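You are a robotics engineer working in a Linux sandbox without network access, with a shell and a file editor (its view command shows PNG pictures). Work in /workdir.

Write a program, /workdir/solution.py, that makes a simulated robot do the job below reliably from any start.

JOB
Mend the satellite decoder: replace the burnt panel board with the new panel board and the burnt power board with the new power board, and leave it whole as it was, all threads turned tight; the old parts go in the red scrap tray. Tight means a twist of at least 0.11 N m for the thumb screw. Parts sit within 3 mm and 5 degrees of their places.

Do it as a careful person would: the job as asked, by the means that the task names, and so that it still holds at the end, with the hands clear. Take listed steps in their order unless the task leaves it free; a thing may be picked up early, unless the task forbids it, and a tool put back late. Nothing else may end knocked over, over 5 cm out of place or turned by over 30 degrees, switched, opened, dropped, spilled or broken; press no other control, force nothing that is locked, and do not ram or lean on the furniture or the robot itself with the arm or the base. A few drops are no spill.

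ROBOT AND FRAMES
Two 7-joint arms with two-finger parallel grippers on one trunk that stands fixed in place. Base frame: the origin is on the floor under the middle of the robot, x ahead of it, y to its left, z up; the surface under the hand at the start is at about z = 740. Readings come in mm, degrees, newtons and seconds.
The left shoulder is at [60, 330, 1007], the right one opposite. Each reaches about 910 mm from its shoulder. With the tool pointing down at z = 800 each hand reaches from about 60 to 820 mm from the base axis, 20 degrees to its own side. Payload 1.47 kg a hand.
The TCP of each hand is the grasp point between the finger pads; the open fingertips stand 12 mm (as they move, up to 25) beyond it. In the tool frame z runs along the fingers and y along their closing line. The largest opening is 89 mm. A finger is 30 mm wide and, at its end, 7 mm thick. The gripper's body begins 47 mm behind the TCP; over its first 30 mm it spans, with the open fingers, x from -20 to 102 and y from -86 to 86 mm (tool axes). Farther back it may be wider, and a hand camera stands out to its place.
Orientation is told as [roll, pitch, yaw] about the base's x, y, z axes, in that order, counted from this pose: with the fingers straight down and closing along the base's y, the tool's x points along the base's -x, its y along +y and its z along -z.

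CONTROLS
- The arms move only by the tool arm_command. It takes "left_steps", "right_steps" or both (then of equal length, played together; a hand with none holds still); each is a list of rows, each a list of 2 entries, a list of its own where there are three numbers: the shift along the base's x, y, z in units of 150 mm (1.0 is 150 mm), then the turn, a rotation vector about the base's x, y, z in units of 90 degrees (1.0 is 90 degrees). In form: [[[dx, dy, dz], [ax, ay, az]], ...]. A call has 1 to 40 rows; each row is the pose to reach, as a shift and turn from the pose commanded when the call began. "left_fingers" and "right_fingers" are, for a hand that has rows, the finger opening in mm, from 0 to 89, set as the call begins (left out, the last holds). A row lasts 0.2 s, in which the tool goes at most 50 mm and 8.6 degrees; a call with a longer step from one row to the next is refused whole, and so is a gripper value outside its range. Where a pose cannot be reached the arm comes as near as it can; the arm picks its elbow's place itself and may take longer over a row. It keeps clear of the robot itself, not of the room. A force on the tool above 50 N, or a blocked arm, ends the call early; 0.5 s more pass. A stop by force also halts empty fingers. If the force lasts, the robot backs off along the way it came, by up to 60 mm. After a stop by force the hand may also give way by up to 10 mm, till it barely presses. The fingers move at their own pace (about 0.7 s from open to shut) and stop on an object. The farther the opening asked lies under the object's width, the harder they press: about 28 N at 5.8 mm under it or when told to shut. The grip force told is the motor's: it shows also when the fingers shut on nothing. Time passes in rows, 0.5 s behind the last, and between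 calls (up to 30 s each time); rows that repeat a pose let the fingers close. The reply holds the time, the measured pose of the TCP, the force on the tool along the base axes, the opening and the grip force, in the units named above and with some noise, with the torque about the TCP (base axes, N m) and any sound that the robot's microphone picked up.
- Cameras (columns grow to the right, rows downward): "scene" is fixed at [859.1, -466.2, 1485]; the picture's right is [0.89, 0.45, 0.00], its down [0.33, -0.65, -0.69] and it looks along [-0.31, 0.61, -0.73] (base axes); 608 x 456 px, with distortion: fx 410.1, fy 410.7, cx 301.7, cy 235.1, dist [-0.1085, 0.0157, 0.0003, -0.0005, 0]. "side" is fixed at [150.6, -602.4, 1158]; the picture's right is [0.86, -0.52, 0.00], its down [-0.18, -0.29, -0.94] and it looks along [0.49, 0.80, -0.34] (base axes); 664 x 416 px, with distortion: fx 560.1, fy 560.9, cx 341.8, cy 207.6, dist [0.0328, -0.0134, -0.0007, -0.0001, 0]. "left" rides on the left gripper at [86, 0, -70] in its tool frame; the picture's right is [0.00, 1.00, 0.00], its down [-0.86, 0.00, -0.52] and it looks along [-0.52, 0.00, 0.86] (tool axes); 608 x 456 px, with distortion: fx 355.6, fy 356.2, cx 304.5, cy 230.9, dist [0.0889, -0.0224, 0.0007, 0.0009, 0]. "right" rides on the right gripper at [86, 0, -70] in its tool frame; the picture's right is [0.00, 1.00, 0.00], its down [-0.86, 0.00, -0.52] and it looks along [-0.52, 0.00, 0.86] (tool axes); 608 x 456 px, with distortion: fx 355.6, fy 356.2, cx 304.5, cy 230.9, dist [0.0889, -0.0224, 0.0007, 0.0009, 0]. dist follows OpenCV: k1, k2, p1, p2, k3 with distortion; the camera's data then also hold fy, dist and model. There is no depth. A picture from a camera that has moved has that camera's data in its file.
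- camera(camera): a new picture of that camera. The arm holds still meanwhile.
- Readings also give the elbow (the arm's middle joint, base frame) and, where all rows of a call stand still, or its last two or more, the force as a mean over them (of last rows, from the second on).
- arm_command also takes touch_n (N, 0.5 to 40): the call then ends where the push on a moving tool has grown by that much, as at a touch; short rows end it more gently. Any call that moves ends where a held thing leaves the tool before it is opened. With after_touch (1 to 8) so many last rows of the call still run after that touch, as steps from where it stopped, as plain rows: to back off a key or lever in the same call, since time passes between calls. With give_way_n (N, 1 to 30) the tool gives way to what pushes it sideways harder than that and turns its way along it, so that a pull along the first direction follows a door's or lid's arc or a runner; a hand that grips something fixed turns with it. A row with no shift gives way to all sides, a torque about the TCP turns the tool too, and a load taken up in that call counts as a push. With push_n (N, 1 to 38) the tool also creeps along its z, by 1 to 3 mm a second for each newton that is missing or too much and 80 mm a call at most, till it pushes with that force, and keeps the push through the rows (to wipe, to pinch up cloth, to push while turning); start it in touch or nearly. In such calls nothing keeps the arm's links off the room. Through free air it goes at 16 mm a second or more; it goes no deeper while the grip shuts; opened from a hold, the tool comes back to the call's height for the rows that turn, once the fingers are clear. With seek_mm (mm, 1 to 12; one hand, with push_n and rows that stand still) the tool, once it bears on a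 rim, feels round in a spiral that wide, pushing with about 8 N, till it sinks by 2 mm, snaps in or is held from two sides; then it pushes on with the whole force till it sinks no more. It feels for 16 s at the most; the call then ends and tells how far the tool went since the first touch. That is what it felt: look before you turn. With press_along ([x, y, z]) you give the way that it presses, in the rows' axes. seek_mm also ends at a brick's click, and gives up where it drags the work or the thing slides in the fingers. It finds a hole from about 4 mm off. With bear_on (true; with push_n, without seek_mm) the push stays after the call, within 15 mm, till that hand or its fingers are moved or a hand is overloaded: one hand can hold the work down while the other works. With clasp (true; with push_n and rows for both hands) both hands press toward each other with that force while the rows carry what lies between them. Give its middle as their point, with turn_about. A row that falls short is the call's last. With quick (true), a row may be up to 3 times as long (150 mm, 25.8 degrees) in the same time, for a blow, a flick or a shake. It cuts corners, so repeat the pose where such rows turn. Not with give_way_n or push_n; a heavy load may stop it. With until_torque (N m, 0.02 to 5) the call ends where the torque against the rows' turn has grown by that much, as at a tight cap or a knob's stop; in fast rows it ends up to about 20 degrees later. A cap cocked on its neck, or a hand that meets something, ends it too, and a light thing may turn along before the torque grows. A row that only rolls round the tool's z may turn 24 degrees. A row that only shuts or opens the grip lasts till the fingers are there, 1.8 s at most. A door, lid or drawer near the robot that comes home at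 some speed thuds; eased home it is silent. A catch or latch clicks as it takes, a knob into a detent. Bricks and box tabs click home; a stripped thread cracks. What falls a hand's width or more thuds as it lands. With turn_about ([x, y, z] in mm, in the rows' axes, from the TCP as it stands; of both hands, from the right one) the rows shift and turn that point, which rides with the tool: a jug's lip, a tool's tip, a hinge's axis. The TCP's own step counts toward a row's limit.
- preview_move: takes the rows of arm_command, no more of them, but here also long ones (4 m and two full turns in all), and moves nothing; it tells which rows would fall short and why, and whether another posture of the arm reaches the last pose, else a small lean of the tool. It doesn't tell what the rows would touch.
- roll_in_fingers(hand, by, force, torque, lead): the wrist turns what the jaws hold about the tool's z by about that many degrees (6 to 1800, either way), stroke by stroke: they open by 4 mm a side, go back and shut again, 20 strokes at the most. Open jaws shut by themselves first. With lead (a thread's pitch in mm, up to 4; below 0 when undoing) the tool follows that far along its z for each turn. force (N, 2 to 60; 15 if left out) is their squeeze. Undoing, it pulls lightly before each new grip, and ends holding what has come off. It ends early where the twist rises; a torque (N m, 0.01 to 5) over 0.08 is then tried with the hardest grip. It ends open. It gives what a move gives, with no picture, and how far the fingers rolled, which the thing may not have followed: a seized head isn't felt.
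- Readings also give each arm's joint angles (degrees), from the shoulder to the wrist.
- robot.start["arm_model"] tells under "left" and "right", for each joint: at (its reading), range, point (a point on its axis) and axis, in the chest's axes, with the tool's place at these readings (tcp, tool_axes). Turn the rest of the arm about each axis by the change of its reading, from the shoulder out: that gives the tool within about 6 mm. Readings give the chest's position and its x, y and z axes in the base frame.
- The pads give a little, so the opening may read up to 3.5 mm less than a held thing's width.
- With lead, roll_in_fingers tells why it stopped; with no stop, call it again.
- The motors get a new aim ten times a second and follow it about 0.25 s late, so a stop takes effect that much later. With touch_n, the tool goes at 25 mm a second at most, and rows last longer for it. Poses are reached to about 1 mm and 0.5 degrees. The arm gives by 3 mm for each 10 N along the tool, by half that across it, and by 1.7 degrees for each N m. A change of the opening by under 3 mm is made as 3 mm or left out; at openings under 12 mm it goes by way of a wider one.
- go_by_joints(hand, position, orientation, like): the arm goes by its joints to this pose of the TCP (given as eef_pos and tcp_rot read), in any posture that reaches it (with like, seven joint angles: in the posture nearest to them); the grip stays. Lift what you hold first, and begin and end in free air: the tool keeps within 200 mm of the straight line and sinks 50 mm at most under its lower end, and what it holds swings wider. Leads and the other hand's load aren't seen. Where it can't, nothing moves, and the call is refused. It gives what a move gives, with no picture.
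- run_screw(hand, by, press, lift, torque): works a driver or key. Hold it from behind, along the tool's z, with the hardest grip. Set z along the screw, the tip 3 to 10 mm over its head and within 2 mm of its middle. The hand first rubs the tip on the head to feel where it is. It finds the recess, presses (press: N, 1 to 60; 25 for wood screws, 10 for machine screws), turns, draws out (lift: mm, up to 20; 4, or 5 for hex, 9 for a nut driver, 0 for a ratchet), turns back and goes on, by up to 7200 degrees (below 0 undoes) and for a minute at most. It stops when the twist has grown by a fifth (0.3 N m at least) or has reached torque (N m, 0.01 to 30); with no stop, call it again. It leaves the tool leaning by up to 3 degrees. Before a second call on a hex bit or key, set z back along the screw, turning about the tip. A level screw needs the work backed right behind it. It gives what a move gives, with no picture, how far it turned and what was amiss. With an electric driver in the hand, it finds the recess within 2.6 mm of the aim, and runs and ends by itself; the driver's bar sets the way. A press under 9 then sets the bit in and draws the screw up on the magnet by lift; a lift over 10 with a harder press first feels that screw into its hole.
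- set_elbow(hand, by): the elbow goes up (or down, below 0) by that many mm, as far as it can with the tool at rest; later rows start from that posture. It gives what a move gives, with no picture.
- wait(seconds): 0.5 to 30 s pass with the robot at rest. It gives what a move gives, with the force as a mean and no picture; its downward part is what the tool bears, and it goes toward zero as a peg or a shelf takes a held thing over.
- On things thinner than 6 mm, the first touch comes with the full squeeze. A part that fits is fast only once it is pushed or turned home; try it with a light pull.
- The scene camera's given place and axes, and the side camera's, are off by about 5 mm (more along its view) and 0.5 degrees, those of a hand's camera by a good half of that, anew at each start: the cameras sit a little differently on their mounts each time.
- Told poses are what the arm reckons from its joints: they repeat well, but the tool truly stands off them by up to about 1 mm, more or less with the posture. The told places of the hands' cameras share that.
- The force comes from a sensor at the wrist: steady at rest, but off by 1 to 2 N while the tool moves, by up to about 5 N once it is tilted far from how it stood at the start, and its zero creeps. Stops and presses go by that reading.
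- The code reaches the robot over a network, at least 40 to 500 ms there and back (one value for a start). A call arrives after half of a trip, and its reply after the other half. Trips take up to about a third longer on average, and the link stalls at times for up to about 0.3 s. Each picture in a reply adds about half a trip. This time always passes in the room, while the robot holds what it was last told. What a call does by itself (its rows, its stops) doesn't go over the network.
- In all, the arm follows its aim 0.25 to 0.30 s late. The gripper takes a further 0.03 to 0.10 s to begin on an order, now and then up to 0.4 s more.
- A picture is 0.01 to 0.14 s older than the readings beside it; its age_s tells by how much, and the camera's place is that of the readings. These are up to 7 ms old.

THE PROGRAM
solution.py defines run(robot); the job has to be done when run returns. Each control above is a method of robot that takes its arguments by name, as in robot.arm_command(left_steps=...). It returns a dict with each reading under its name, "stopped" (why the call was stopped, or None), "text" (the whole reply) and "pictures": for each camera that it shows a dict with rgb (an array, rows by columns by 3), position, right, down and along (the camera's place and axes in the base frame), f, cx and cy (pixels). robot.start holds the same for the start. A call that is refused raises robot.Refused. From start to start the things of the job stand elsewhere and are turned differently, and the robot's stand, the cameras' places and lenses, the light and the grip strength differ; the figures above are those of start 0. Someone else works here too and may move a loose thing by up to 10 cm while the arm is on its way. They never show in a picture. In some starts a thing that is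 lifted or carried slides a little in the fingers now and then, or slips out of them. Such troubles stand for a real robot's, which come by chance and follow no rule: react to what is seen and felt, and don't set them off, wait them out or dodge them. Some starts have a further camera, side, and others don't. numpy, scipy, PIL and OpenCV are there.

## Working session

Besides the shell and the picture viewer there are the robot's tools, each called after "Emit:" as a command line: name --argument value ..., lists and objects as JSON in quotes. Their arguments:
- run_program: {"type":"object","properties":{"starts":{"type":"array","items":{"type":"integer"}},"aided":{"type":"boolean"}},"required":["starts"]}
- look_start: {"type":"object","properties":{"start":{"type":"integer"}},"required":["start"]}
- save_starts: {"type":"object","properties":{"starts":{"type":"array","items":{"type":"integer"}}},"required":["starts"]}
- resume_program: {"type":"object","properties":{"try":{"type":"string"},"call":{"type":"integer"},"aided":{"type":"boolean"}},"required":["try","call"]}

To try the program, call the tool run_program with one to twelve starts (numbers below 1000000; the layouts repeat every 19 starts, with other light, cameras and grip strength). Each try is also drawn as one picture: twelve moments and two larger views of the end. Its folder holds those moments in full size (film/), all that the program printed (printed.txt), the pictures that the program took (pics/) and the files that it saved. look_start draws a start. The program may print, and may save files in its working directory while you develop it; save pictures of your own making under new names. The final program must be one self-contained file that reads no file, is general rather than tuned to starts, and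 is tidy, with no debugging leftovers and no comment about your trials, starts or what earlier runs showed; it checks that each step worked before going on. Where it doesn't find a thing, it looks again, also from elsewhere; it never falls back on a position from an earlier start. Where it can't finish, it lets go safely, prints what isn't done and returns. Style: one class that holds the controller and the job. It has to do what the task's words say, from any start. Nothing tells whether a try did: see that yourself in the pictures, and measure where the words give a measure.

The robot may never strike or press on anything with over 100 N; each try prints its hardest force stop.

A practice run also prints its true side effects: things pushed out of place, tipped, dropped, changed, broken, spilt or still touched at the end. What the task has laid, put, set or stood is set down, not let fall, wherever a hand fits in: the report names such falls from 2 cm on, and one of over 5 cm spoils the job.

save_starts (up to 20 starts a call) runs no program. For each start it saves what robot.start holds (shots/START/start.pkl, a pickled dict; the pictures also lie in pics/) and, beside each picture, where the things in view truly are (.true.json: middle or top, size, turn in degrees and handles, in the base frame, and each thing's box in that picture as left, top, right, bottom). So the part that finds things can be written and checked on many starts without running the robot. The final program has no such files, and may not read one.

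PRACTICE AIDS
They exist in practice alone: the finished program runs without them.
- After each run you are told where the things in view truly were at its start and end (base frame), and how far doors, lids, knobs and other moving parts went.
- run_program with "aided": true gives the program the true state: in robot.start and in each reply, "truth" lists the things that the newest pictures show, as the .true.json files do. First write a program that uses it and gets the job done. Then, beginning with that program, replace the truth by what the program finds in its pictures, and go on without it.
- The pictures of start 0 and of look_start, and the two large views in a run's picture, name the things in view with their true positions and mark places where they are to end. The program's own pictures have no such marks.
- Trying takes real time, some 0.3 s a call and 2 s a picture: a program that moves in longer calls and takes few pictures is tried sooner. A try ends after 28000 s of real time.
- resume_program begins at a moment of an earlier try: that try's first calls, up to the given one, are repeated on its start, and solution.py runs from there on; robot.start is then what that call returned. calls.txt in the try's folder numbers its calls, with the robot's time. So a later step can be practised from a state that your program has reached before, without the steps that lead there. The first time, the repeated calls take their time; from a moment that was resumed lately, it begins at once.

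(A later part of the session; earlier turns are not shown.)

```bash
cd /workdir && python dev/rep.py 064 2>&1 | cut -c1-200 | head -70; grep -n -E '=====|!!!!!|T thumb|T vented' runs/064_start133/log.txt | cut -c1-190 | head -70
```

```text
064_start132 The decoder is mended. |
064_start133 Not done: tighten thum | 
     100 SLIP cover (0 50 z34 y0 t1) scr (-108 160 z11 y-41 t180) (80 238 z11 y35 t58) 323 screw's head is not between fingers; 336 screw's head is not between fingers; 349 screw's head is not between
064_start134 The decoder is mended. |
064_start135 The decoder is mended. | 
     133 SLIP stopped in row 6 (right hand): the held thing left the tool; the commanded pose is now the measured one ?
064_start136 Not done: tighten thum | 
     155 SLIP new panel board (-218 73 z4 y-3 t90) 307 screw's head is not between fingers; 320 screw's head is not between fingers; 333 screw's head is not between fingers; 346 screw's head is not be
064_start137 The decoder is mended. | 155 left NOHOLD NP;
064_start138 The decoder is mended. |
064_start139 The decoder is mended. | 
     122 SLIP link plug (150 -45 z10 y0 t179) 146 LP UP; 167 LP UP; 
     330 SLIP stopped in row 4 (right hand): the held thing left the tool; the commanded pose is now the measured one ?
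064_start140 The decoder is mended. | 237 left NOHOLD NW;
064_start141 The decoder is mended. |
064_start142 The decoder is mended. |
064_start143 The decoder is mended. |
1:===== find the decoder 0
6:      T vented cover [(670.0, 196.0, 774.0, -86.0, 0)]
7:      T thumb screw [(721.0, 297.0, 789.0, -86.0, 0), (733.0, 101.0, 789.0, -86.0, 0)]
17:===== bring the decoder within reach of both hands 9
44:      T thumb screw [(720.0, 297.0, 789.0, -86.0, 0), (733.0, 101.0, 789.0, -86.0, 0)]
47:      T vented cover [(669.0, 195.0, 800.0, -86.0, 0)]
48:      T thumb screw [(720.0, 297.0, 815.0, -86.0, 0), (732.0, 101.0, 815.0, -86.0, 0)]
51:      T vented cover [(428.0, -20.0, 800.0, -90.0, 0)]
52:      T thumb screw [(485.0, 77.0, 816.0, -90.0, 1), (484.0, -119.0, 815.0, -90.0, 1)]
55:      T vented cover [(429.0, -21.0, 775.0, -90.0, 0)]
56:      T thumb screw [(486.0, 77.0, 789.0, -90.0, 0), (487.0, -119.0, 789.0, -90.0, 0)]
58:      T vented cover [(429.0, -21.0, 774.0, -90.0, 0)]
64:===== set up the left camera 37
65:===== set up the right camera 37
82:===== take the cover off 51
90:      T vented cover [(430.0, -22.0, 774.0, -90.0, 0)]
91:      T thumb screw [(487.0, 76.0, 790.0, -131.0, 0), (486.0, -120.0, 789.0, -90.0, 0)]
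94:      T vented cover [(429.0, -22.0, 774.0, -90.0, 0)]
95:      T thumb screw [(486.0, 77.0, 791.0, -171.0, 0), (486.0, -119.0, 789.0, -90.0, 0)]
98:      T thumb screw [(486.0, 76.0, 791.0, 150.0, 0), (486.0, -120.0, 789.0, -90.0, 0)]
100:      T thumb screw [(486.0, 76.0, 791.0, 149.0, 0), (486.0, -120.0, 789.0, -90.0, 0)]
103:      T vented cover [(429.0, -21.0, 774.0, -90.0, 0)]
104:      T thumb screw [(485.0, 77.0, 792.0, 109.0, 0), (486.0, -119.0, 789.0, -90.0, 0)]
108:      T vented cover [(429.0, -22.0, 774.0, -90.0, 0)]
109:      T thumb screw [(486.0, 77.0, 793.0, 69.0, 0), (486.0, -119.0, 789.0, -90.0, 0)]
111:      T thumb screw [(486.0, 76.0, 793.0, 69.0, 0), (486.0, -120.0, 789.0, -90.0, 0)]
113:      T thumb screw [(486.0, 76.0, 793.0, 29.0, 0), (486.0, -120.0, 789.0, -90.0, 0)]
116:      T thumb screw [(486.0, 76.0, 794.0, -11.0, 0), (486.0, -120.0, 789.0, -90.0, 0)]
118:      T thumb screw [(486.0, 76.0, 794.0, -12.0, 0), (486.0, -120.0, 789.0, -90.0, 0)]
120:      T thumb screw [(486.0, 76.0, 794.0, -52.0, 0), (486.0, -119.0, 789.0, -90.0, 0)]
130:      T vented cover [(429.0, -22.0, 774.0, -90.0, 1)]
131:      T thumb screw [(486.0, 76.0, 794.0, -52.0, 0), (486.0, -120.0, 790.0, -130.0, 0)]
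134:      T thumb screw [(486.0, 76.0, 794.0, -52.0, 0), (485.0, -120.0, 791.0, -170.0, 0)]
136:      T thumb screw [(486.0, 76.0, 794.0, -52.0, 0), (485.0, -120.0, 791.0, -169.0, 0)]
138:      T thumb screw [(486.0, 76.0, 794.0, -52.0, 0), (486.0, -120.0, 791.0, 150.0, 0)]
141:      T thumb screw [(486.0, 76.0, 794.0, -52.0, 0), (485.0, -120.0, 792.0, 111.0, 0)]
144:      T thumb screw [(486.0, 75.0, 794.0, -52.0, 0), (485.0, -120.0, 793.0, 71.0, 0)]
148:      T vented cover [(428.0, -22.0, 774.0, -90.0, 1)]
149:      T thumb screw [(485.0, 76.0, 794.0, -52.0, 0), (485.0, -120.0, 793.0, 30.0, 0)]
151:      T thumb screw [(485.0, 76.0, 794.0, -52.0, 0), (484.0, -120.0, 793.0, 30.0, 0)]
154:      T vented cover [(429.0, -22.0, 774.0, -90.0, 1)]
155:      T thumb screw [(485.0, 76.0, 794.0, -52.0, 0), (486.0, -120.0, 794.0, -10.0, 0)]
158:      T thumb screw [(485.0, 76.0, 794.0, -52.0, 0), (486.0, -119.0, 794.0, -49.0, 0)]
160:      T thumb screw [(485.0, 76.0, 794.0, -52.0, 0), (486.0, -120.0, 794.0, -49.0, 0)]
168:      T vented cover [(430.0, -22.0, 773.0, -90.0, 1)]
170:      T vented cover [(430.0, -22.0, 781.0, -90.0, 1)]
171:      T thumb screw [(485.0, 76.0, 797.0, -52.0, 1), (486.0, -119.0, 797.0, -49.0, 1)]
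173:      T vented cover [(478.0, -22.0, 774.0, -90.0, 1)]
174:      T thumb screw [(588.0, 87.0, 751.0, -131.0, 180), (666.0, -102.0, 751.0, -55.0, 58)]
175:!!!!! 100 RuntimeError('the right hand has no proper hold of the cover')
176:===== draw the hands clear 100
178:      T thumb screw [(588.0, 87.0, 751.0, -131.0, 180), (661.0, -105.0, 752.0, -74.0, 90)]
182:===== take the cover off 104
214:      T vented cover [(479.0, -22.0, 774.0, -90.0, 1)]
217:      T vented cover [(607.0, -21.0, 801.0, -90.0, 4)]
219:      T vented cover [(607.0, -21.0, 807.0, -90.0, 4)]
221:      T vented cover [(635.0, 82.0, 802.0, -90.0, 0)]
223:      T vented cover [(636.0, 82.0, 767.0, -90.0, 1)]
225:      T vented cover [(636.0, 82.0, 767.0, -90.0, 2)]
227:===== pull the link plug 134
260:===== put the burnt panel board in the tray 154
296:===== fit the new panel board 175
365:===== put the link plug back 215
418:===== put the burnt power board in the tray 243
444:===== fit the new power board 260
487:===== put the cover back 282
502:      T vented cover [(636.0, 82.0, 766.0, -90.0, 2)]
504:      T vented cover [(636.0, 82.0, 802.0, -90.0, 2)]
506:      T vented cover [(606.0, -21.0, 807.0, -90.0, 1)]
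517:      T vented cover [(592.0, -11.0, 803.0, -85.0, 4)]
```

```bash
cd /workdir && sed -n 160,182p runs/064_start133/log.txt | cut -c1-260; echo; grep -n -E '=====|!!!!!' runs/064_start136/log.txt | head -22 | cut -c1-150; awk '/===== put the cover back/,/===== draw/' runs/064_start136/log.txt | cut -c1-220 | head -90
```

```text
      T thumb screw [(485.0, 76.0, 794.0, -52.0, 0), (486.0, -120.0, 794.0, -49.0, 0)]
93 t249 travel>rise>move r 486.0 -119.3 890.4 | 0 0 6 F -0.4 -0.2 0.3 Tz -0.01 w 28.4 0 q 66 -147 
94 t251 pick>travel>swing r 428.6 -21.7 913.7 | 0 0 -90 F 0.1 0.2 0.1 Tz 0.01 w 28.4 0 q 4 -49 
95 pic right
   fit confirm 0.99 [427.5 -21.3 740.6] yaw -90.0 tilt [ 0.1 -0. ] moved [-0.4 -0.3  0.2] [-0.   0.2  0.1]
96 t253 take_cover_off>pick>move r 428.0 -21.5 858.1 | 0 0 -90 F -0.1 0.0 0.4 Tz 0.0 w 64.4 0 q 4 -49 
97 t256 take_cover_off>pick>feel r 427.8 -21.6 813.8 | 0 0 -90 F -0.1 0.3 0.2 Tz 0.01 w 64.4 0 q 1 -50 
98 t258 pick>take_hold>set_fingers r 427.7 -21.7 813.7 | 0 0 -90 F -0.3 -0.1 0.2 Tz 0.0 w 40.0 28 q 1 -50 
      T vented cover [(430.0, -22.0, 773.0, -90.0, 1)]
99 t259 action>take_cover_off>move r 427.7 -21.9 821.2 | 0 0 -90 F -0.4 0.1 -2.5 Tz -0.01 w 40.0 28 q 1 -50 
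      T vented cover [(430.0, -22.0, 781.0, -90.0, 1)]
      T thumb screw [(485.0, 76.0, 797.0, -52.0, 1), (486.0, -119.0, 797.0, -49.0, 1)]
100 t262 take_cover_off>carry_cover>slide_cover r 514.6 -21.4 840.5 | -4 0 -90 F -0.2 0.4 0.2 Tz -0.01 w 0.0 23 q 0 -58 stopped in row 11 (right hand): the held thing left the tool; the commanded pose is now the measured one heard: thud
      T vented cover [(478.0, -22.0, 774.0, -90.0, 1)]
      T thumb screw [(588.0, 87.0, 751.0, -131.0, 180), (666.0, -102.0, 751.0, -55.0, 58)]
!!!!! 100 RuntimeError('the right hand has no proper hold of the cover')
===== draw the hands clear 100
101 t262 action>clear_hands>set_fingers l 472.2 391.8 1107.4 | 0 18 45 F 0.2 -0.3 -0.5 Tz -0.01 w 88.6 0 q -10 -148 
      T thumb screw [(588.0, 87.0, 751.0, -131.0, 180), (661.0, -105.0, 752.0, -74.0, 90)]
102 t264 clear_hands>let_go>set_fingers r 514.5 -21.4 840.4 | -4 0 -90 F -0.3 0.4 0.1 Tz 0.0 w 64.1 0 q 0 -58 
103 t265 let_go>rise>move r 514.8 -21.1 890.4 | -4 0 -90 F -0.2 0.1 0.2 Tz -0.01 w 64.1 0 q 1 -58 
104 t268 park>travel>swing r 472.4 -392.2 1106.9 | 0 18 -45 F -0.1 0.6 0.1 Tz 0.02 w 64.1 0 q -11 -149 
===== take the cover off 104

1:===== find the decoder 0
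18:===== bring the decoder within reach of both hands 9
64:===== set up the left camera 37
65:===== set up the right camera 37
82:===== take the cover off 51
177:===== pull the link plug 103
214:===== put the burnt panel board in the tray 123
250:===== fit the new panel board 144
268:!!!!! 155 RuntimeError('the left hand has no proper hold of the new panel board')
269:===== draw the hands clear 155
274:===== fit the new panel board 159
342:===== put the link plug back 201
395:===== put the burnt power board in the tray 229
425:===== fit the new power board 249
467:===== put the cover back 271
558:===== tighten thumb screw 1 301
567:!!!!! 307 RuntimeError("the screw's head is not between the fingers")
568:===== draw the hands clear 307
574:===== tighten thumb screw 1 312
585:!!!!! 320 RuntimeError("the screw's head is not between the fingers")
586:===== draw the hands clear 320
592:===== tighten thumb screw 1 325
===== put the cover back 271
272 t665 park>travel>swing l 472.0 392.7 1107.2 | 0 18 45 F -0.4 -0.9 -1.0 Tz -0.02 w 36.1 0 q -19 -149 
273 t666 look>travel>swing r 589.4 -112.4 1009.6 | 0 0 120 F -0.1 0.1 -0.6 Tz 0.0 w 88.5 0 q -1 82 
274 pic right
   recognise cover 1 1s 0.99 0.25 [569.  -80.7 730.5] yaw -90.1 tilt [-0.2 -0.1]
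275 t670 look>travel>swing r 409.1 -113.7 1004.7 | 0 0 120 F 0.0 0.1 -0.2 Tz 0.0 w 88.5 0 q 0 92 
276 pic right
   recognise decoder 1 1s 0.94 0.38 [394.  -80.7 740.4] yaw -89.5 tilt [-0.1  0.2]
277 t674 pick>travel>swing r 570.3 -80.5 902.7 | 1 0 90 F 0.3 0.2 -0.5 Tz -0.01 w 88.5 0 q -2 115 
278 pic right
   fit confirm 0.95 [568.3 -80.7 729.8] yaw -90.1 tilt [-0.  -0.1] moved [ 0.  -0.7 -0.6] [ 0.2 -0.  -0.1]
   fit confirm 1.00 [568.2 -81.  730. ] yaw -90.1 tilt [-0.  -0.1] moved [ 0.3 -0.1  0.1] [-0.  0.  0.]
279 t676 pick_upright>pick>move r 567.9 -81.1 848.4 | 0 0 90 F -0.2 0.1 -0.1 Tz 0.0 w 63.5 0 q -2 115 
280 t680 pick_upright>pick>feel r 568.4 -81.0 803.1 | 0 0 90 F -0.2 0.0 -0.2 Tz -0.01 w 63.5 0 q 0 116 
281 t681 pick>take_hold>set_fingers r 568.5 -81.1 803.3 | 0 0 90 F -1.0 -0.7 2.3 Tz 0.18 w 39.9 28 q 0 116 
282 t683 line_up>carry_cover>slide_cover r 573.9 -79.6 811.9 | 4 0 90 F -0.3 0.1 -2.9 Tz 0.0 w 39.9 28 q 0 114 
      T vented cover [(573.0, -79.0, 773.0, -90.0, 4)]
      T thumb screw [(629.0, 19.0, 784.0, -53.0, 4), (631.0, -177.0, 784.0, -51.0, 4)]
283 t689 look>travel>swing l 429.0 156.0 995.4 | 0 -22 -80 F -0.2 -0.2 -0.7 Tz 0.02 w 36.1 0 q 1 104 
      T thumb screw [(629.0, 20.0, 784.0, -53.0, 4), (631.0, -176.0, 784.0, -51.0, 4)]
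284 t690 line_up>look>set_fingers l 428.9 155.8 995.1 | 0 -22 -80 F -0.3 -0.4 -0.6 Tz 0.02 w 88.9 0 q 1 104 
      T vented cover [(573.0, -80.0, 773.0, -90.0, 4)]
      T thumb screw [(629.0, 19.0, 784.0, -53.0, 4), (631.0, -177.0, 784.0, -51.0, 4)]
285 pic right
286 pic left
      T vented cover [(573.0, -79.0, 773.0, -90.0, 4)]
   fit measure 1.00 [568.2 -79.7 739.3] yaw -89.7 tilt [-4.4  0.4] moved [-0.1 -0.3  0.4] [-0.2  0.6 -0.1]
   rel [  0.4 174.2  -0.9] yaw -0.2 tilt [-4.3  0.2]
   fit measure 0.94 [568.2 -79.7 739.3] yaw -89.7 tilt [-4.4  0.4] moved [-0. -0. -0.] [-0. -0.  0.]
   fit measure 0.87 [394.3 -81.1 740.5] yaw -89.7 tilt [-0.1  0.1] moved [0.4 0.3 0. ] [ 0.  -0.  -0.2]
   rel [ -0.5 173.9  -1. ] yaw -0.0 tilt [-4.3  0.2]
287 t694 seat>line_up>slide_cover r 558.6 -68.8 812.5 | 4 0 95 F -0.3 -0.1 -2.6 Tz -0.01 w 39.9 28 q 1 112 
      T vented cover [(558.0, -69.0, 774.0, -85.0, 4)]
      T thumb screw [(605.0, 35.0, 784.0, -48.0, 4), (624.0, -161.0, 785.0, -46.0, 4)]
288 pic right
      T thumb screw [(606.0, 35.0, 784.0, -48.0, 4), (624.0, -161.0, 785.0, -46.0, 4)]
289 pic left
      T thumb screw [(606.0, 34.0, 784.0, -48.0, 4), (624.0, -161.0, 785.0, -46.0, 4)]
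   fit measure 1.00 [553.7 -69.6 739.7] yaw -84.7 tilt [-4.2  0.2] moved [0.2 0.2 0. ] [-0.2 -0.1  0. ]
   rel [-10.6 159.4  -0.5] yaw 5.0 tilt [-4.1  0. ]
   fit measure 0.93 [553.7 -69.6 739.7] yaw -84.7 tilt [-4.2  0.2] moved [-0.  0. -0.] [ 0. -0.  0.]
   fit measure 0.86 [394.  -81.7 740.5] yaw -89.6 tilt [-0.1  0.1] moved [ 0.6 -0.3  0.1] [ 0.  -0.   0.1]
   rel [-11.1 159.8  -0.6] yaw 4.9 tilt [-4.1  0.1]
290 t699 seat>line_up>slide_cover r 521.0 -82.6 812.7 | 4 0 90 F 0.7 2.6 -3.0 Tz -0.23 w 39.9 28 q 1 116 
      T decoder base [(395.0, -82.0, 763.0, -90.0, 0)]
      T new power board [(412.0, -27.0, 766.0, -89.0, 0)]
      T new panel board [(344.0, -83.0, 765.0, -90.0, 2)]
      T vented cover [(521.0, -83.0, 774.0, -90.0, 4)]
      T link plug [(361.0, -122.0, 773.0, -91.0, 1)]
      T thumb screw [(577.0, 16.0, 785.0, -53.0, 4), (578.0, -180.0, 786.0, -51.0, 4)]
291 pic right
      T link plug [(361.0, -122.0, 773.0, -91.0, 0)]
292 pic left
   fit measure 1.00 [516.  -82.3 739.9] yaw -90.0 tilt [-3.9  0.2] moved [-0.6 -0.3 -0.1] [ 0.1  0.1 -0.1]
   rel [  1.5 121.9  -0.5] yaw -0.4 tilt [-3.8  0.1]
   fit measure 0.86 [516.  -82.3 739.9] yaw -90.0 tilt [-3.9  0.2] moved [-0. -0. -0.] [-0. -0.  0.]
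   fit measure 0.98 [393.6 -82.2 740.6] yaw -89.9 tilt [-0.1  0.1] moved [ 0.5 -0.4  0.1] [ 0.  -0.  -0.3]
   rel [  0.3 122.3  -0.6] yaw -0.1 tilt [-3.9  0.1]
293 t705 seat>line_up>slide_cover r 396.6 -82.5 824.1 | 0 0 91 F -0.3 0.0 -2.8 Tz -0.01 w 39.9 28 q 3 126 
      T new power board [(412.0, -27.0, 766.0, -90.0, 0)]
      T vented cover [(399.0, -82.0, 785.0, -89.0, 0)]
      T thumb screw [(454.0, 17.0, 800.0, -53.0, 0), (456.0, -179.0, 801.0, -51.0, 0)]
294 t706 put_in>seat>move r 394.9 -82.9 824.7 | 0 0 90 F -0.4 0.0 -2.8 Tz -0.01 w 39.9 28 q 3 127 
      T vented cover [(397.0, -83.0, 786.0, -90.0, 0)]
      T thumb screw [(453.0, 16.0, 801.0, -53.0, 0), (454.0, -180.0, 801.0, -51.0, 0)]
295 pic right
      T thumb screw [(453.0, 16.0, 801.0, -53.0, 0), (453.0, -180.0, 801.0, -51.0, 0)]
296 pic left
   fit measure 1.00 [394.9 -82.9 751.6] yaw -90.0 tilt [0.2 0.2] moved [ 0.3 -0.1 -0.2] [ 0.1 -0.  -0. ]
   rel [ 0.7  1.3 11. ] yaw -0.1 tilt [0.3 0.1]
   fit measure 1.00 [394.9 -82.9 751.6] yaw -90.0 tilt [0.2 0.2] moved [ 0. -0. -0.] [ 0. -0.  0.]
   fit measure 1.00 [393.2 -82.1 740.6] yaw -90.0 tilt [-0.1  0.1] moved [-0.1 -0.4  0. ] [ 0.  -0.  -0.1]
   rel [ 0.8  1.7 11. ] yaw 0.0 tilt [0.3 0.1]
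297 t714 put_in>seat>lower r 393.5 -82.8 813.2 | 0 0 90 F -0.5 0.1 -2.1 Tz 0.0 w 39.9 28 q 3 128 TOUCH
      T new power board [(412.0, -27.0, 766.0, -89.0, 0)]
      T vented cover [(396.0, -82.0, 774.0, -90.0, 0)]
      T thumb screw [(442.0, 23.0, 794.0, -117.0, 90), (566.0, -183.0, 748.0, -81.0, 90)]
298 t715 seat>let_go>set_fingers r 393.5 -82.7 813.1 | -1 1 90 F -0.2 0.3 -0.2 Tz 0.0 w 63.5 0 q 3 128 
      T vented cover [(396.0, -82.0, 773.0, -90.0, 1)]
      T thumb screw [(439.0, 18.0, 794.0, -116.0, 91), (566.0, -183.0, 748.0, -81.0, 90)]
299 t717 let_go>rise>move r 393.4 -82.1 889.7 | -1 1 90 F -0.3 0.3 -0.2 Tz 0.0 w 63.5 0 q 4 127 
      T thumb screw [(429.0, -3.0, 794.0, 63.0, 91), (566.0, -183.0, 748.0, -81.0, 90)]
300 pic right
      T thumb screw [(426.0, -10.0, 794.0, 65.0, 91), (566.0, -183.0, 748.0, -81.0, 90)]
301 pic left
      T thumb screw [(420.0, -21.0, 794.0, -148.0, 91), (566.0, -183.0, 748.0, -81.0, 90)]
   fit measure 1.00 [394.2 -83.1 739.7] yaw -90.0 tilt [ 0.6 -0.1] moved [ 0.7  0.4 -0.9] [ 0.7 -0.2  0. ]
   rel [ 1.   1.  -0.9] yaw 0.0 tilt [ 0.7 -0.2]
   fit measure 1.00 [394.2 -83.1 739.7] yaw -90.0 tilt [ 0.6 -0.1] moved [-0.  0.  0.] [0. 0. 0.]
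   fit measure 1.00 [393.3 -83.1 740.6] yaw -90.0 tilt [-0.1  0.1] moved [1.  0.1 0. ] [-0.   0.   0.1]
```

```bash
cd /workdir && for r in 051_start103 060_start118; do echo $r; grep -E '!!!!!' runs/$r/log.txt | head -4 | cut -c1-150; awk '/===== put the cover back/,/===== tighten/' runs/$r/log.txt | grep -v -E 'T (new|link|burnt|red|scrap)' | cut -c1-200 | tail -32; done
```

```text
051_start103
!!!!! 327 RuntimeError("the screw's head is not between the fingers")
!!!!! 340 RuntimeError("the screw's head is not between the fingers")
!!!!! 353 RuntimeError("the screw's head is not between the fingers")
!!!!! 366 RuntimeError("the screw's head is not between the fingers")
   fit measure 0.94 [448.5 -20.6 740.6] yaw -90.7 tilt [0. 0.] moved [-0.1 -0.7  0.1] [-0.   0.   0.2]
   rel [  3.9 122.5  31.4] yaw 0.2 tilt [-4.  -0.3]
293 t594 seat>line_up>slide_cover r 452.6 -20.3 848.8 | 0 0 89 F 0.1 -0.3 -2.1 Tz -0.04 w 40.1 28 q 1 130 
      T vented cover [(454.0, -19.0, 807.0, -90.0, 0)]
      T thumb screw [(511.0, 79.0, 821.0, -53.0, 0), (511.0, -117.0, 823.0, -53.0, 0)]
294 t595 put_in>seat>move r 449.9 -19.6 828.8 | 0 0 89 F -0.2 -1.1 -1.9 Tz -0.06 w 40.1 28 q 1 130 
      T vented cover [(452.0, -18.0, 787.0, -90.0, 1)]
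      T thumb screw [(509.0, 80.0, 801.0, -53.0, 1), (508.0, -116.0, 803.0, -53.0, 1)]
295 pic right
296 pic left
      T vented cover [(452.0, -18.0, 787.0, -90.0, 0)]
      T thumb screw [(508.0, 80.0, 801.0, -53.0, 0), (508.0, -116.0, 803.0, -53.0, 0)]
   fit measure 1.00 [449.  -20.3 752.3] yaw -90.8 tilt [-0.  -0.1] moved [ 0.4 -0.   0.2] [-0.1 -0.2  0. ]
   rel [-0.3  0.5 11.7] yaw -0.1 tilt [-0.  -0.1]
   fit measure 1.00 [449.  -20.3 752.3] yaw -90.8 tilt [-0.  -0.1] moved [-0. -0.  0.] [-0. -0.  0.]
   fit measure 1.00 [448.7 -20.1 740.6] yaw -90.5 tilt [0. 0.] moved [-0.5  0.2 -0. ] [ 0.  -0.   0.2]
   rel [ 0.2  0.3 11.7] yaw -0.3 tilt [-0.  -0.1]
297 t598 put_in>seat>lower r 450.4 -19.8 816.9 | -1 0 90 F 0.2 -0.3 -1.6 Tz -0.03 w 40.1 28 q 1 130 TOUCH
      T decoder base [(451.0, -19.0, 763.0, -90.0, 0)]
      T vented cover [(452.0, -18.0, 775.0, -90.0, 0)]
      T thumb screw [(509.0, 78.0, 794.0, -53.0, 0), (488.0, -245.0, 747.0, -115.0, 60)]
298 t599 seat>let_go>set_fingers r 450.5 -19.8 817.0 | -1 0 90 F 0.3 -0.2 0.4 Tz -0.03 w 63.6 0 q 1 130 
      T vented cover [(453.0, -18.0, 774.0, -90.0, 1)]
299 t600 let_go>rise>move r 450.2 -19.7 890.4 | -1 0 90 F 0.3 -0.2 0.4 Tz -0.02 w 63.6 0 q 1 130 
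300 pic right
301 pic left
   fit measure 1.00 [450.4 -20.6 739.2] yaw -90.6 tilt [ 0.6 -0.1] moved [ 0.5  0.9 -1.4] [ 0.6 -0.1 -0. ]
   rel [ 0.5  1.7 -1.4] yaw -0.1 tilt [ 0.6 -0.1]
   fit measure 1.00 [450.4 -20.6 739.2] yaw -90.6 tilt [ 0.6 -0.1] moved [-0.  0. -0.] [ 0.  0. -0.]
   fit measure 1.00 [449.  -20.5 740.6] yaw -90.5 tilt [0. 0.] moved [0.4 0.3 0. ] [0. 0. 0.]
   rel [ 0.1  1.4 -1.4] yaw -0.1 tilt [ 0.6 -0.1]
===== tighten thumb screw 1 301
060_start118
!!!!! 287 RuntimeError("the screw's head is not between the fingers")
!!!!! 299 RuntimeError('something is in the way of the fingers at the screw')
!!!!! 312 RuntimeError("the screw's head is not between the fingers")
!!!!! 325 RuntimeError("the screw's head is not between the fingers")
   fit measure 1.00 [572.   16.8 739.2] yaw -90.3 tilt [-3.9  0.2] moved [-0.   0.  -0.1] [-0.1 -0.1 -0. ]
   rel [  2.4 122.2  -1. ] yaw -0.2 tilt [-3.9  0.1]
   fit measure 0.88 [572.   16.8 739.2] yaw -90.3 tilt [-3.9  0.2] moved [-0.  0. -0.] [ 0.  0. -0.]
   fit measure 1.00 [450.   18.1 740.3] yaw -90.6 tilt [-0.   0.1] moved [1.5 0.2 0.1] [ 0.  -0.  -0.5]
   rel [ -0.1 122.   -1.1] yaw 0.3 tilt [-3.9  0.1]
273 t691 seat>line_up>slide_cover r 453.5 17.5 823.9 | 0 1 90 F -0.6 0.2 -2.2 Tz 0.01 w 40.0 27 q 1 133 
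      T vented cover [(456.0, 17.0, 785.0, -90.0, 1)]
      T thumb screw [(513.0, 116.0, 799.0, -52.0, 1), (512.0, -80.0, 801.0, -50.0, 1)]
274 t693 put_in>seat>move r 450.8 17.5 824.8 | 0 0 90 F -1.0 0.1 -2.0 Tz 0.01 w 40.0 27 q 1 133 
      T vented cover [(453.0, 18.0, 786.0, -90.0, 0)]
      T thumb screw [(510.0, 116.0, 802.0, -52.0, 0), (510.0, -80.0, 801.0, -50.0, 0)]
275 pic right
276 pic left
   fit measure 1.00 [450.6  18.5 751.8] yaw -90.5 tilt [0.2 0.4] moved [-0.1  0.3  0.1] [ 0.2  0.1 -0.1]
   rel [-0.4  0.6 11.5] yaw 0.1 tilt [0.2 0.3]
   fit measure 1.00 [450.6  18.5 751.8] yaw -90.5 tilt [0.2 0.4] moved [-0.  0. -0.] [ 0. -0.  0.]
   fit measure 1.00 [449.7  17.7 740.3] yaw -90.7 tilt [-0.   0.1] moved [ 0.4 -0.3  0. ] [ 0.   0.  -0.1]
   rel [-0.8  0.9 11.5] yaw 0.2 tilt [0.2 0.3]
277 t697 put_in>seat>lower r 452.1 17.7 812.8 | 0 0 89 F -0.4 0.2 -1.8 Tz 0.01 w 40.0 27 q 0 133 TOUCH
      T vented cover [(455.0, 18.0, 774.0, -91.0, 1)]
      T thumb screw [(501.0, 119.0, 794.0, -99.0, 91), (509.0, -81.0, 794.0, -50.0, 0)]
278 t698 seat>let_go>set_fingers r 452.3 17.8 813.0 | 0 0 89 F -0.4 0.1 0.5 Tz 0.0 w 63.7 0 q 0 133 
      T thumb screw [(501.0, 119.0, 794.0, -100.0, 91), (509.0, -81.0, 794.0, -50.0, 0)]
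279 t700 let_go>rise>move r 452.0 18.3 890.1 | 0 0 89 F -0.8 -0.1 0.2 Tz 0.0 w 63.7 0 q 1 133 
280 pic right
281 pic left
   fit measure 0.99 [452.3  17.7 739.4] yaw -91.0 tilt [ 0.5 -0.3] moved [ 0.   1.8 -0.9] [ 0.5 -0.4 -0.2]
   rel [ 0.   2.6 -0.9] yaw -0.2 tilt [ 0.5 -0.4]
   fit measure 0.99 [452.3  17.7 739.4] yaw -91.0 tilt [ 0.5 -0.3] moved [-0.  0. -0.] [ 0.  0. -0.]
   fit measure 1.00 [449.8  16.4 740.4] yaw -90.6 tilt [-0.   0.1] moved [1.3 0.2 0. ] [-0.   0.   0.2]
   rel [-1.3  2.4 -0.9] yaw -0.4 tilt [ 0.5 -0.4]
===== tighten thumb screw 1 281
```

```bash
cd /workdir && ls runs/064_start136 | head -80 | tr '\n' ' '; ls runs/064_start136/film; ls runs/064_start136/pics | tr '\n' ' ' | cut -c1-2500; sed -n 294,300p runs/064_start136/calls.txt | cut -c1-600
```

```text
calls.txt f_011.pkl f_024.pkl f_026.pkl f_037.pkl f_051.pkl f_053.pkl f_074.pkl f_095.pkl f_106.pkl f_108.pkl f_126.pkl f_128.pkl f_144.pkl f_148.pkl f_150.pkl f_166.pkl f_168.pkl f_170.pkl f_179.pkl f_193.pkl f_196.pkl f_201.pkl f_209.pkl f_211.pkl f_219.pkl f_222.pkl f_229.pkl f_233.pkl f_235.pkl f_249.pkl f_252.pkl f_254.pkl f_263.pkl f_266.pkl f_271.pkl f_274.pkl f_276.pkl f_278.pkl f_286.pkl f_289.pkl f_292.pkl f_296.pkl f_301.pkl f_304.pkl f_315.pkl f_317.pkl f_328.pkl f_330.pkl f_341.pkl f_343.pkl f_354.pkl f_356.pkl f_367.pkl f_369.pkl f_380.pkl f_382.pkl f_393.pkl f_395.pkl f_406.pkl f_408.pkl f_419.pkl f_421.pkl f_432.pkl f_434.pkl f_445.pkl f_447.pkl film film.png log.txt pics printed.txt solution.py state_0.pkl state_103.pkl state_123.pkl state_144.pkl state_159.pkl state_201.pkl state_229.pkl 00_0s.png
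01_37s.png
02_78s.png
03_116s.png
04_173s.png
05_248s.png
06_350s.png
07_488s.png
08_680s.png
09_799s.png
10_936s.png
11_1078s.png
000_left.json 000_left.png 000_right.json 000_right.png 000_scene.json 000_scene.png 000_side.json 000_side.png 003_left.json 003_left.png 006_left.json 006_left.png 008_right.json 008_right.png 011_right.json 011_right.png 014_left.json 014_left.png 024_left.json 024_left.png 026_left.json 026_left.png 029_left.json 029_left.png 031_left.json 031_left.png 034_left.json 034_left.png 048_left.json 048_left.png 060_right.json 060_right.png 062_right.json 062_right.png 065_right.json 065_right.png 067_right.json 067_right.png 070_right.json 070_right.png 100_right.json 100_right.png 126_right.json 126_right.png 139_right.json 139_right.png 141_right.json 141_right.png 161_right.json 161_right.png 163_right.json 163_right.png 175_right.json 175_right.png 181_right.json 181_right.png 185_left.json 185_left.png 188_left.json 188_left.png 201_left.json 201_left.png 203_left.json 203_left.png 205_left.json 205_left.png 207_left.json 207_left.png 210_left.json 210_left.png 218_right.json 218_right.png 219_left.json 219_left.png 234_right.json 234_right.png 235_left.json 235_left.png 237_right.json 237_right.png 238_left.json 238_left.png 242_right.json 242_right.png 243_left.json 243_left.png 248_right.json 248_right.png 250_right.json 250_right.png 252_right.json 252_right.png 254_right.json 254_right.png 262_right.json 262_right.png 263_left.json 263_left.png 265_right.json 265_right.png 266_left.json 266_left.png 272_right.json 272_right.png 273_left.json 273_left.png 278_right.json 278_right.png 280_right.json 280_right.png 288_right.json 288_right.png 295_right.json 295_right.png 298_left.json 298_left.png 300_left.json 300_left.png 309_left.json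 309_left.png 310_right.json 310_right.png 312_left.json 312_left.png 313_right.json 313_right.png 317_left.json 317_left.png 318_right.json 318_right.png 321_right.json 321_right.png 323_right.json 323_right.png 325_right.json 325_right.png 333_right.json 333_right.png 334_left.json 334_left.png 336_right.json 336_right.png 337_left.json 337_left.png 339_right.json 339_right.png 340_left.json 340_left.png 343_right.json 343_right.png 344_left.json 344_left.png 349_right.json 349_right.png 350_left.json 350_left.png 353_right.json 353_right.png 365_right.json 365_right.png 367_right.json 367_right.png 378_right.json 378_right.png 380_right.json 380_right.png 392_right.json 392_right.png 394_right.json 394_right.png 406_right.json 406_right.png 408_right.json 408_right.png 419_right.json 419_right.png 421_right.json 421
294 706.2 s arm_command
295 706.5 s camera
296 706.9 s camera
297 713.7 s arm_command
298 715.2 s arm_command
299 716.6 s arm_command
300 716.9 s camera
```

```bash
cd /workdir && cat > dev/y1.py <<'EOF'
import numpy as np
def run(robot):
    o = robot.start
    def rep(o, tag=''):
        t = o.get('truth') or []
        t = t['things'] if isinstance(t, dict) else t
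        print(tag, o.get('right_eef_pos'), o.get('right_wrist_force'), [(x['name'][:3], *map(int, x['centre']), x.get('tilt')) for x in t if x['name'] in ('thumb screw', 'vented cover')])
    def go(rows, **k):
        return robot.arm_command(right_steps=[[[x / 150 for x in r], [0, 0, 0]] for r in rows], **k)
    o = go([(-1.4, 0.1, -2)] * 2); rep(o)
    for i in range(11):
        o = go([(0, 0, -0.4), (0, 0, -0.8), (0, 0, -0.8)]); rep(o)
        robot.camera(camera='left')
EOF
cp dev/y1.py solution.py
```

```text
(no output)
```

Emit:
resume_program --try "064_start136" --call 296 --aided true

```text
start 136: the program ran to its end; ended at 730 s after 23 calls; force stops 0; side effects: sat cover is still touched; picture: runs/065_start136/film.png
truly, at the start (base frame, mm): decoder base middle [556.0, -96.0, 763.0], turned -20.0 degrees; new power board middle [669.0, 104.0, 752.0], turned -152.0 degrees; new panel board middle [554.0, 94.0, 744.0], turned -135.0 degrees; vented cover middle [557.0, -96.0, 774.0], turned -20.0 degrees; thumb screw middle [484.0, -9.0, 789.0], turned -20.0 degrees; thumb screw middle [668.0, -75.0, 789.0], turned -20.0 degrees; red scrap tray top [700.0, -360.0, 744.0], turned -90.0 degrees
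truly, at the end (base frame, mm): decoder base middle [395.0, -82.0, 763.0], turned -90.0 degrees; new power board middle [412.0, -27.0, 766.0], turned -90.0 degrees; new panel board middle [344.0, -83.0, 765.0], turned -90.0 degrees; vented cover middle [395.0, -83.0, 776.0], turned -90.0 degrees; thumb screw middle [452.0, 16.0, 794.0], turned -53.0 degrees; thumb screw middle [453.0, -180.0, 794.0], turned -51.0 degrees; burnt panel board middle [651.0, -340.0, 748.0], turned -91.0 degrees; burnt power board middle [699.0, -339.0, 756.0], turned -90.0 degrees; red scrap tray top [700.0, -360.0, 744.0], turned -90.0 degrees; scrap tray middle [700.0, -360.0, 754.0], turned -90.0 degrees; decoder leaflet middle [842.0, 68.0, 873.0], turned -89.0 degrees
 [393.1, -82.3, 822.4] [-0.2, -0.1, -2.6] [('ven', 396, -82, 784, 0), ('thu', 451, 16, 799, 0), ('thu', 452, -180, 799, 0)]
 [392.9, -82.8, 821.7] [-0.3, 0.2, -2.8] [('ven', 395, -83, 783, 0), ('thu', 451, 16, 798, 0), ('thu', 452, -180, 799, 0)]
 [393.0, -82.9, 821.1] [-0.2, 0.1, -2.7] [('ven', 395, -83, 782, 0), ('thu', 451, 16, 797, 0), ('thu', 452, -180, 798, 0)]
 [393.0, -82.8, 820.4] [-0.1, 0.1, -2.7] [('ven', 395, -83, 782, 0), ('thu', 451, 16, 797, 0), ('thu', 452, -180, 797, 0)]
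 [392.9, -83.0, 819.7] [-0.1, 0.1, -2.9] [('ven', 395, -83, 781, 0), ('thu', 451, 16, 796, 0), ('thu', 452, -180, 796, 0)]
 [392.9, -83.1, 818.7] [-0.5, 0.0, -2.8] [('ven', 395, -83, 780, 0), ('thu', 452, 16, 795, 0), ('thu', 452, -180, 796, 0)]
 [392.6, -83.2, 817.8] [-0.1, 0.3, -3.5] [('ven', 395, -83, 779, 0), ('thu', 452, 16, 794, 0), ('thu', 453, -180, 795, 0)]
 [392.8, -83.0, 816.8] [-0.4, 0.1, -4.1] [('ven', 395, -83, 778, 0), ('thu', 452, 16, 794, 0), ('thu', 453, -180, 794, 0)]
 [392.9, -82.9, 816.4] [-0.6, 0.0, -2.9] [('ven', 395, -83, 778, 1), ('thu', 452, 16, 794, 0), ('thu', 453, -180, 794, 0)]
 [393.0, -82.9, 815.9] [-0.4, 0.0, -2.4] [('ven', 395, -83, 777, 1), ('thu', 452, 16, 794, 0), ('thu', 453, -180, 794, 0)]
 [393.0, -83.0, 815.0] [-0.4, -0.1, -2.3] [('ven', 395, -83, 776, 1), ('thu', 452, 16, 794, 0), ('thu', 453, -180, 794, 0)]
 [393.0, -83.1, 814.3] [-0.5, 0.0, -2.5] [('ven', 395, -83, 776, 1), ('thu', 452, 16, 794, 0), ('thu', 453, -180, 794, 0)]
```

```bash
cd /workdir && cat > dev/y0.py <<'EOF'
import numpy as np
class E:
    def __init__(s, robot): s.r = robot; s.p = np.array([394.9, -82.9, 824.7]); s.ok = True
    def rep(s, tag=''):
        o = s.o; t = o.get('truth') or []
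        t = t['things'] if isinstance(t, dict) else t
        s.ok = all(x['tilt'] < 20 for x in t if x['name'] == 'thumb screw')
        print(tag, *o['right_eef_pos'], 'F', *o['right_wrist_force'], *[' '.join(map(str, ('|', *map(int, x['centre']), x.get('tilt')))) for x in t if x['name'] in ('thumb screw', 'vented cover')], (o['stopped'] or '')[:20], 'thud' * ('thud' in o['text']))
    def go(s, pts, **k):
        s.o = s.r.arm_command(right_steps=[[((np.array(p) - s.p) / 150).tolist(), [0, 0, 0]] for p in pts], **k); s.p = np.array(s.o['right_eef_pos'])
    def down(s, x, y, z, pace, **k): s.go([(x, y, h) for h in np.linspace(s.p[2], z, int(abs(s.p[2] - z) / pace) + 2)[1:]], **k)
EOF
cat dev/y0.py - > solution.py <<'EOF'
def run(robot):
    e = E(robot)
    for i in range(6):
        e.down(393.6, -82.6, 808.7, 0.5, touch_n=3.5); e.rep('down')
        if not e.ok: return
        e.down(393.6, -82.6, 824.7, 2); e.rep('up')
        if not e.ok: return
EOF
```

```text
(no output)
```

Emit:
resume_program --try "064_start136" --call 296 --aided true

```text
start 136: the program ran to its end; ended at 760 s after 12 calls; force stops 0; side effects: sat cover is still touched; picture: runs/066_start136/film.png
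truly, at the start (base frame, mm): decoder base middle [556.0, -96.0, 763.0], turned -20.0 degrees; new power board middle [669.0, 104.0, 752.0], turned -152.0 degrees; new panel board middle [554.0, 94.0, 744.0], turned -135.0 degrees; vented cover middle [557.0, -96.0, 774.0], turned -20.0 degrees; thumb screw middle [484.0, -9.0, 789.0], turned -20.0 degrees; thumb screw middle [668.0, -75.0, 789.0], turned -20.0 degrees; red scrap tray top [700.0, -360.0, 744.0], turned -90.0 degrees
truly, at the end (base frame, mm): decoder base middle [395.0, -82.0, 767.0], turned -90.0 degrees; vented cover middle [396.0, -83.0, 785.0], turned -90.0 degrees; thumb screw middle [451.0, 16.0, 800.0], turned -53.0 degrees; thumb screw middle [451.0, -180.0, 800.0], turned -51.0 degrees; burnt panel board middle [651.0, -340.0, 748.0], turned -91.0 degrees; burnt power board middle [699.0, -339.0, 756.0], turned -90.0 degrees; red scrap tray top [700.0, -360.0, 744.0], turned -90.0 degrees; scrap tray middle [700.0, -360.0, 754.0], turned -90.0 degrees; decoder leaflet middle [842.0, 68.0, 873.0], turned -89.0 degrees
down 393.5 -82.1 812.9 F 0.3 0.1 -1.1 | 396 -82 774 0 | 452 16 794 0 | 452 -180 794 0 stopped in row 31 (r 
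up 392.8 -83.4 823.6 F -1.7 0.0 -6.1 | 395 -83 785 0 | 450 16 800 3 | 451 -180 800 3  
down 394.2 -82.2 813.0 F -0.5 0.0 -2.3 | 397 -82 774 0 | 454 16 794 0 | 454 -180 794 0 stopped in row 28 (r 
up 392.7 -83.1 823.8 F -0.6 -0.5 -5.6 | 395 -83 785 0 | 450 16 800 3 | 451 -180 800 3  
down 394.8 -82.0 812.8 F -0.6 0.1 -1.8 | 397 -82 774 1 | 454 17 794 0 | 454 -179 794 0 stopped in row 29 (r 
up 392.5 -82.8 823.9 F -1.4 -0.1 -5.7 | 395 -83 785 0 | 450 16 800 3 | 451 -180 800 3  
down 394.5 -82.5 812.9 F -0.5 0.1 -2.0 | 397 -82 774 1 | 454 16 794 0 | 454 -180 794 0 stopped in row 29 (r 
up 392.8 -83.0 823.4 F -1.4 -0.1 -5.9 | 395 -83 784 0 | 450 16 800 3 | 451 -180 800 3  
down 394.3 -82.1 812.7 F -0.5 0.1 -2.2 | 397 -82 774 1 | 454 16 794 0 | 454 -180 794 0 stopped in row 29 (r 
up 393.1 -83.1 823.4 F -1.7 0.0 -5.9 | 395 -83 784 0 | 450 16 800 3 | 451 -180 800 3  
down 393.9 -82.4 812.5 F -0.4 0.1 -2.1 | 397 -82 774 1 | 453 16 794 0 | 454 -180 794 0 stopped in row 29 (r 
up 393.4 -82.9 823.5 F -1.7 0.0 -5.9 | 396 -83 785 0 | 451 16 800 3 | 451 -180 800 3
```

```bash
cd /workdir && ls -d runs/06[12]* ; tail -32 runs/061_*/solution.py | head -60; for d in runs/061_* runs/062_*; do echo $d; cat $d/printed.txt | cut -c1-170 | head -40; done | head -120
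```

```text
runs/061_start118
runs/062_start118
import numpy as np
def run(robot):
    S={'o':robot.wait(seconds=.5)}
    def go(p,n,look=True,**k):
        d=np.array(p,float)-S['o']['right_eef_pos']
        S['o']=o=robot.arm_command(right_steps=[[[d[0]/150,d[1]/150,d[2]*(i+1)/n/150],[0,0,0]] for i in range(n)],**k)
        if not look: return o,None
        t=robot.camera(camera='scene')['truth']; t=t['things'] if isinstance(t,dict) else t
        return o,[(*map(int,x['centre']),x['tilt']) for x in t if 'thumb' in x['name']]
    print(S['o']['right_eef_pos'],S['o']['right_tcp_rot'])
    for dx in (4,3,2.5,2,1.5,1,.5,0,-.5):
        go((450.8+dx,17.5,822),2,False)
        o,s=go((450.8+dx,17.5,816.3),5); print(dx,o['right_eef_pos'],o['right_tcp_rot'],s)
        o,s=go((450.8+dx,17.5,824),4); print('      up',o['right_wrist_force'][2],s)
runs/061_start118
[450.9, 17.6, 825.0] [-0.2, 0.1, 89.7]
4 [454.9, 18.3, 817.1] [-0.3, 0.1, 89.7] [(514, 117, 795, 0), (517, -79, 795, 25)]
      up -2.3 [(514, 116, 800, 0), (515, -80, 799, 0)]
3 [454.3, 17.6, 816.1] [-0.3, 0.1, 89.7] [(513, 117, 795, 0), (612, -84, 747, 60)]
      up -2.0 [(513, 116, 800, 0), (617, -86, 747, 60)]
2.5 [453.3, 17.0, 816.6] [-0.3, 0.1, 89.7] [(513, 116, 795, 0), (617, -86, 747, 60)]
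      up -2.1 [(514, 116, 801, 0), (617, -86, 747, 60)]
2 [452.8, 18.2, 816.7] [-0.3, 0.1, 89.7] [(513, 116, 795, 0), (617, -86, 747, 60)]
      up -1.9 [(514, 116, 800, 0), (617, -86, 747, 60)]
1.5 [452.7, 17.9, 816.7] [-0.3, 0.1, 89.7] [(513, 117, 795, 0), (617, -86, 747, 60)]
      up -2.2 [(513, 117, 801, 0), (617, -86, 747, 60)]
1 [451.2, 17.1, 816.2] [-0.3, 0.1, 89.7] [(511, 115, 794, 0), (617, -86, 747, 60)]
      up -4.9 [(511, 114, 798, 1), (617, -86, 747, 60)]
0.5 [451.3, 18.1, 816.5] [-0.3, 0.1, 89.7] [(511, 115, 794, 0), (617, -86, 747, 60)]
      up -4.6 [(511, 114, 798, 1), (617, -86, 747, 60)]
0 [451.3, 17.8, 817.3] [-0.3, 0.1, 89.7] [(511, 115, 794, 0), (617, -86, 747, 60)]
      up -4.8 [(512, 116, 801, 0), (617, -86, 747, 60)]
-0.5 [450.6, 17.0, 816.3] [-0.3, 0.1, 89.6] [(511, 115, 794, 0), (617, -86, 747, 60)]
      up -4.6 [(511, 116, 800, 0), (617, -86, 747, 60)]
runs/062_start118
zero std [0. 0. 0. 0. 0. 0.] diff [0. 0. 0. 0. 0. 0.] alt [0. 0. 0. 0. 0. 0.]
z.3 std [0.   0.   0.15 0.   0.   0.  ] diff [0.  0.  0.3 0.  0.  0. ] alt [ 0.   0.  -0.3  0.   0.   0. ]
z1 std [0.21 0.16 0.1  0.   0.   0.  ] diff [0.28 0.22 0.14 0.   0.   0.  ] alt [ 0.13 -0.03  0.03  0.    0.    0.  ]
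z12/6 std [0.17 0.22 0.3  0.   0.   0.  ] diff [0.22 0.21 0.39 0.   0.   0.  ] alt [-0.1   0.11  0.01  0.    0.    0.  ]
z12/30 nohold std [0.26 0.17 0.42 0.   0.   0.  ] diff [0.35 0.27 0.56 0.   0.   0.  ] alt [ 0.19 -0.03 -0.24  0.    0.    0.  ]
x.5 std [0.25 0.   0.   0.   0.   0.  ] diff [0.5 0.  0.  0.  0.  0. ] alt [-0.5  0.   0.   0.   0.   0. ]
yaw.3 std [0.   0.   0.   0.   0.   0.15] diff [0.  0.  0.  0.  0.  0.3] alt [ 0.   0.   0.   0.   0.  -0.3]
z12 yaw.05 std [0.18 0.24 0.21 0.   0.   0.03] diff [0.27 0.36 0.35 0.   0.   0.05] alt [-0.1  -0.09  0.19  0.    0.   -0.05]
[450.5 330.1 900.2  -0.2   0.   20. ] [449.4 329.5 898.   -0.2   0.   20. ]
[449.4 329.6 898.1  -0.2   0.   20. ]
```

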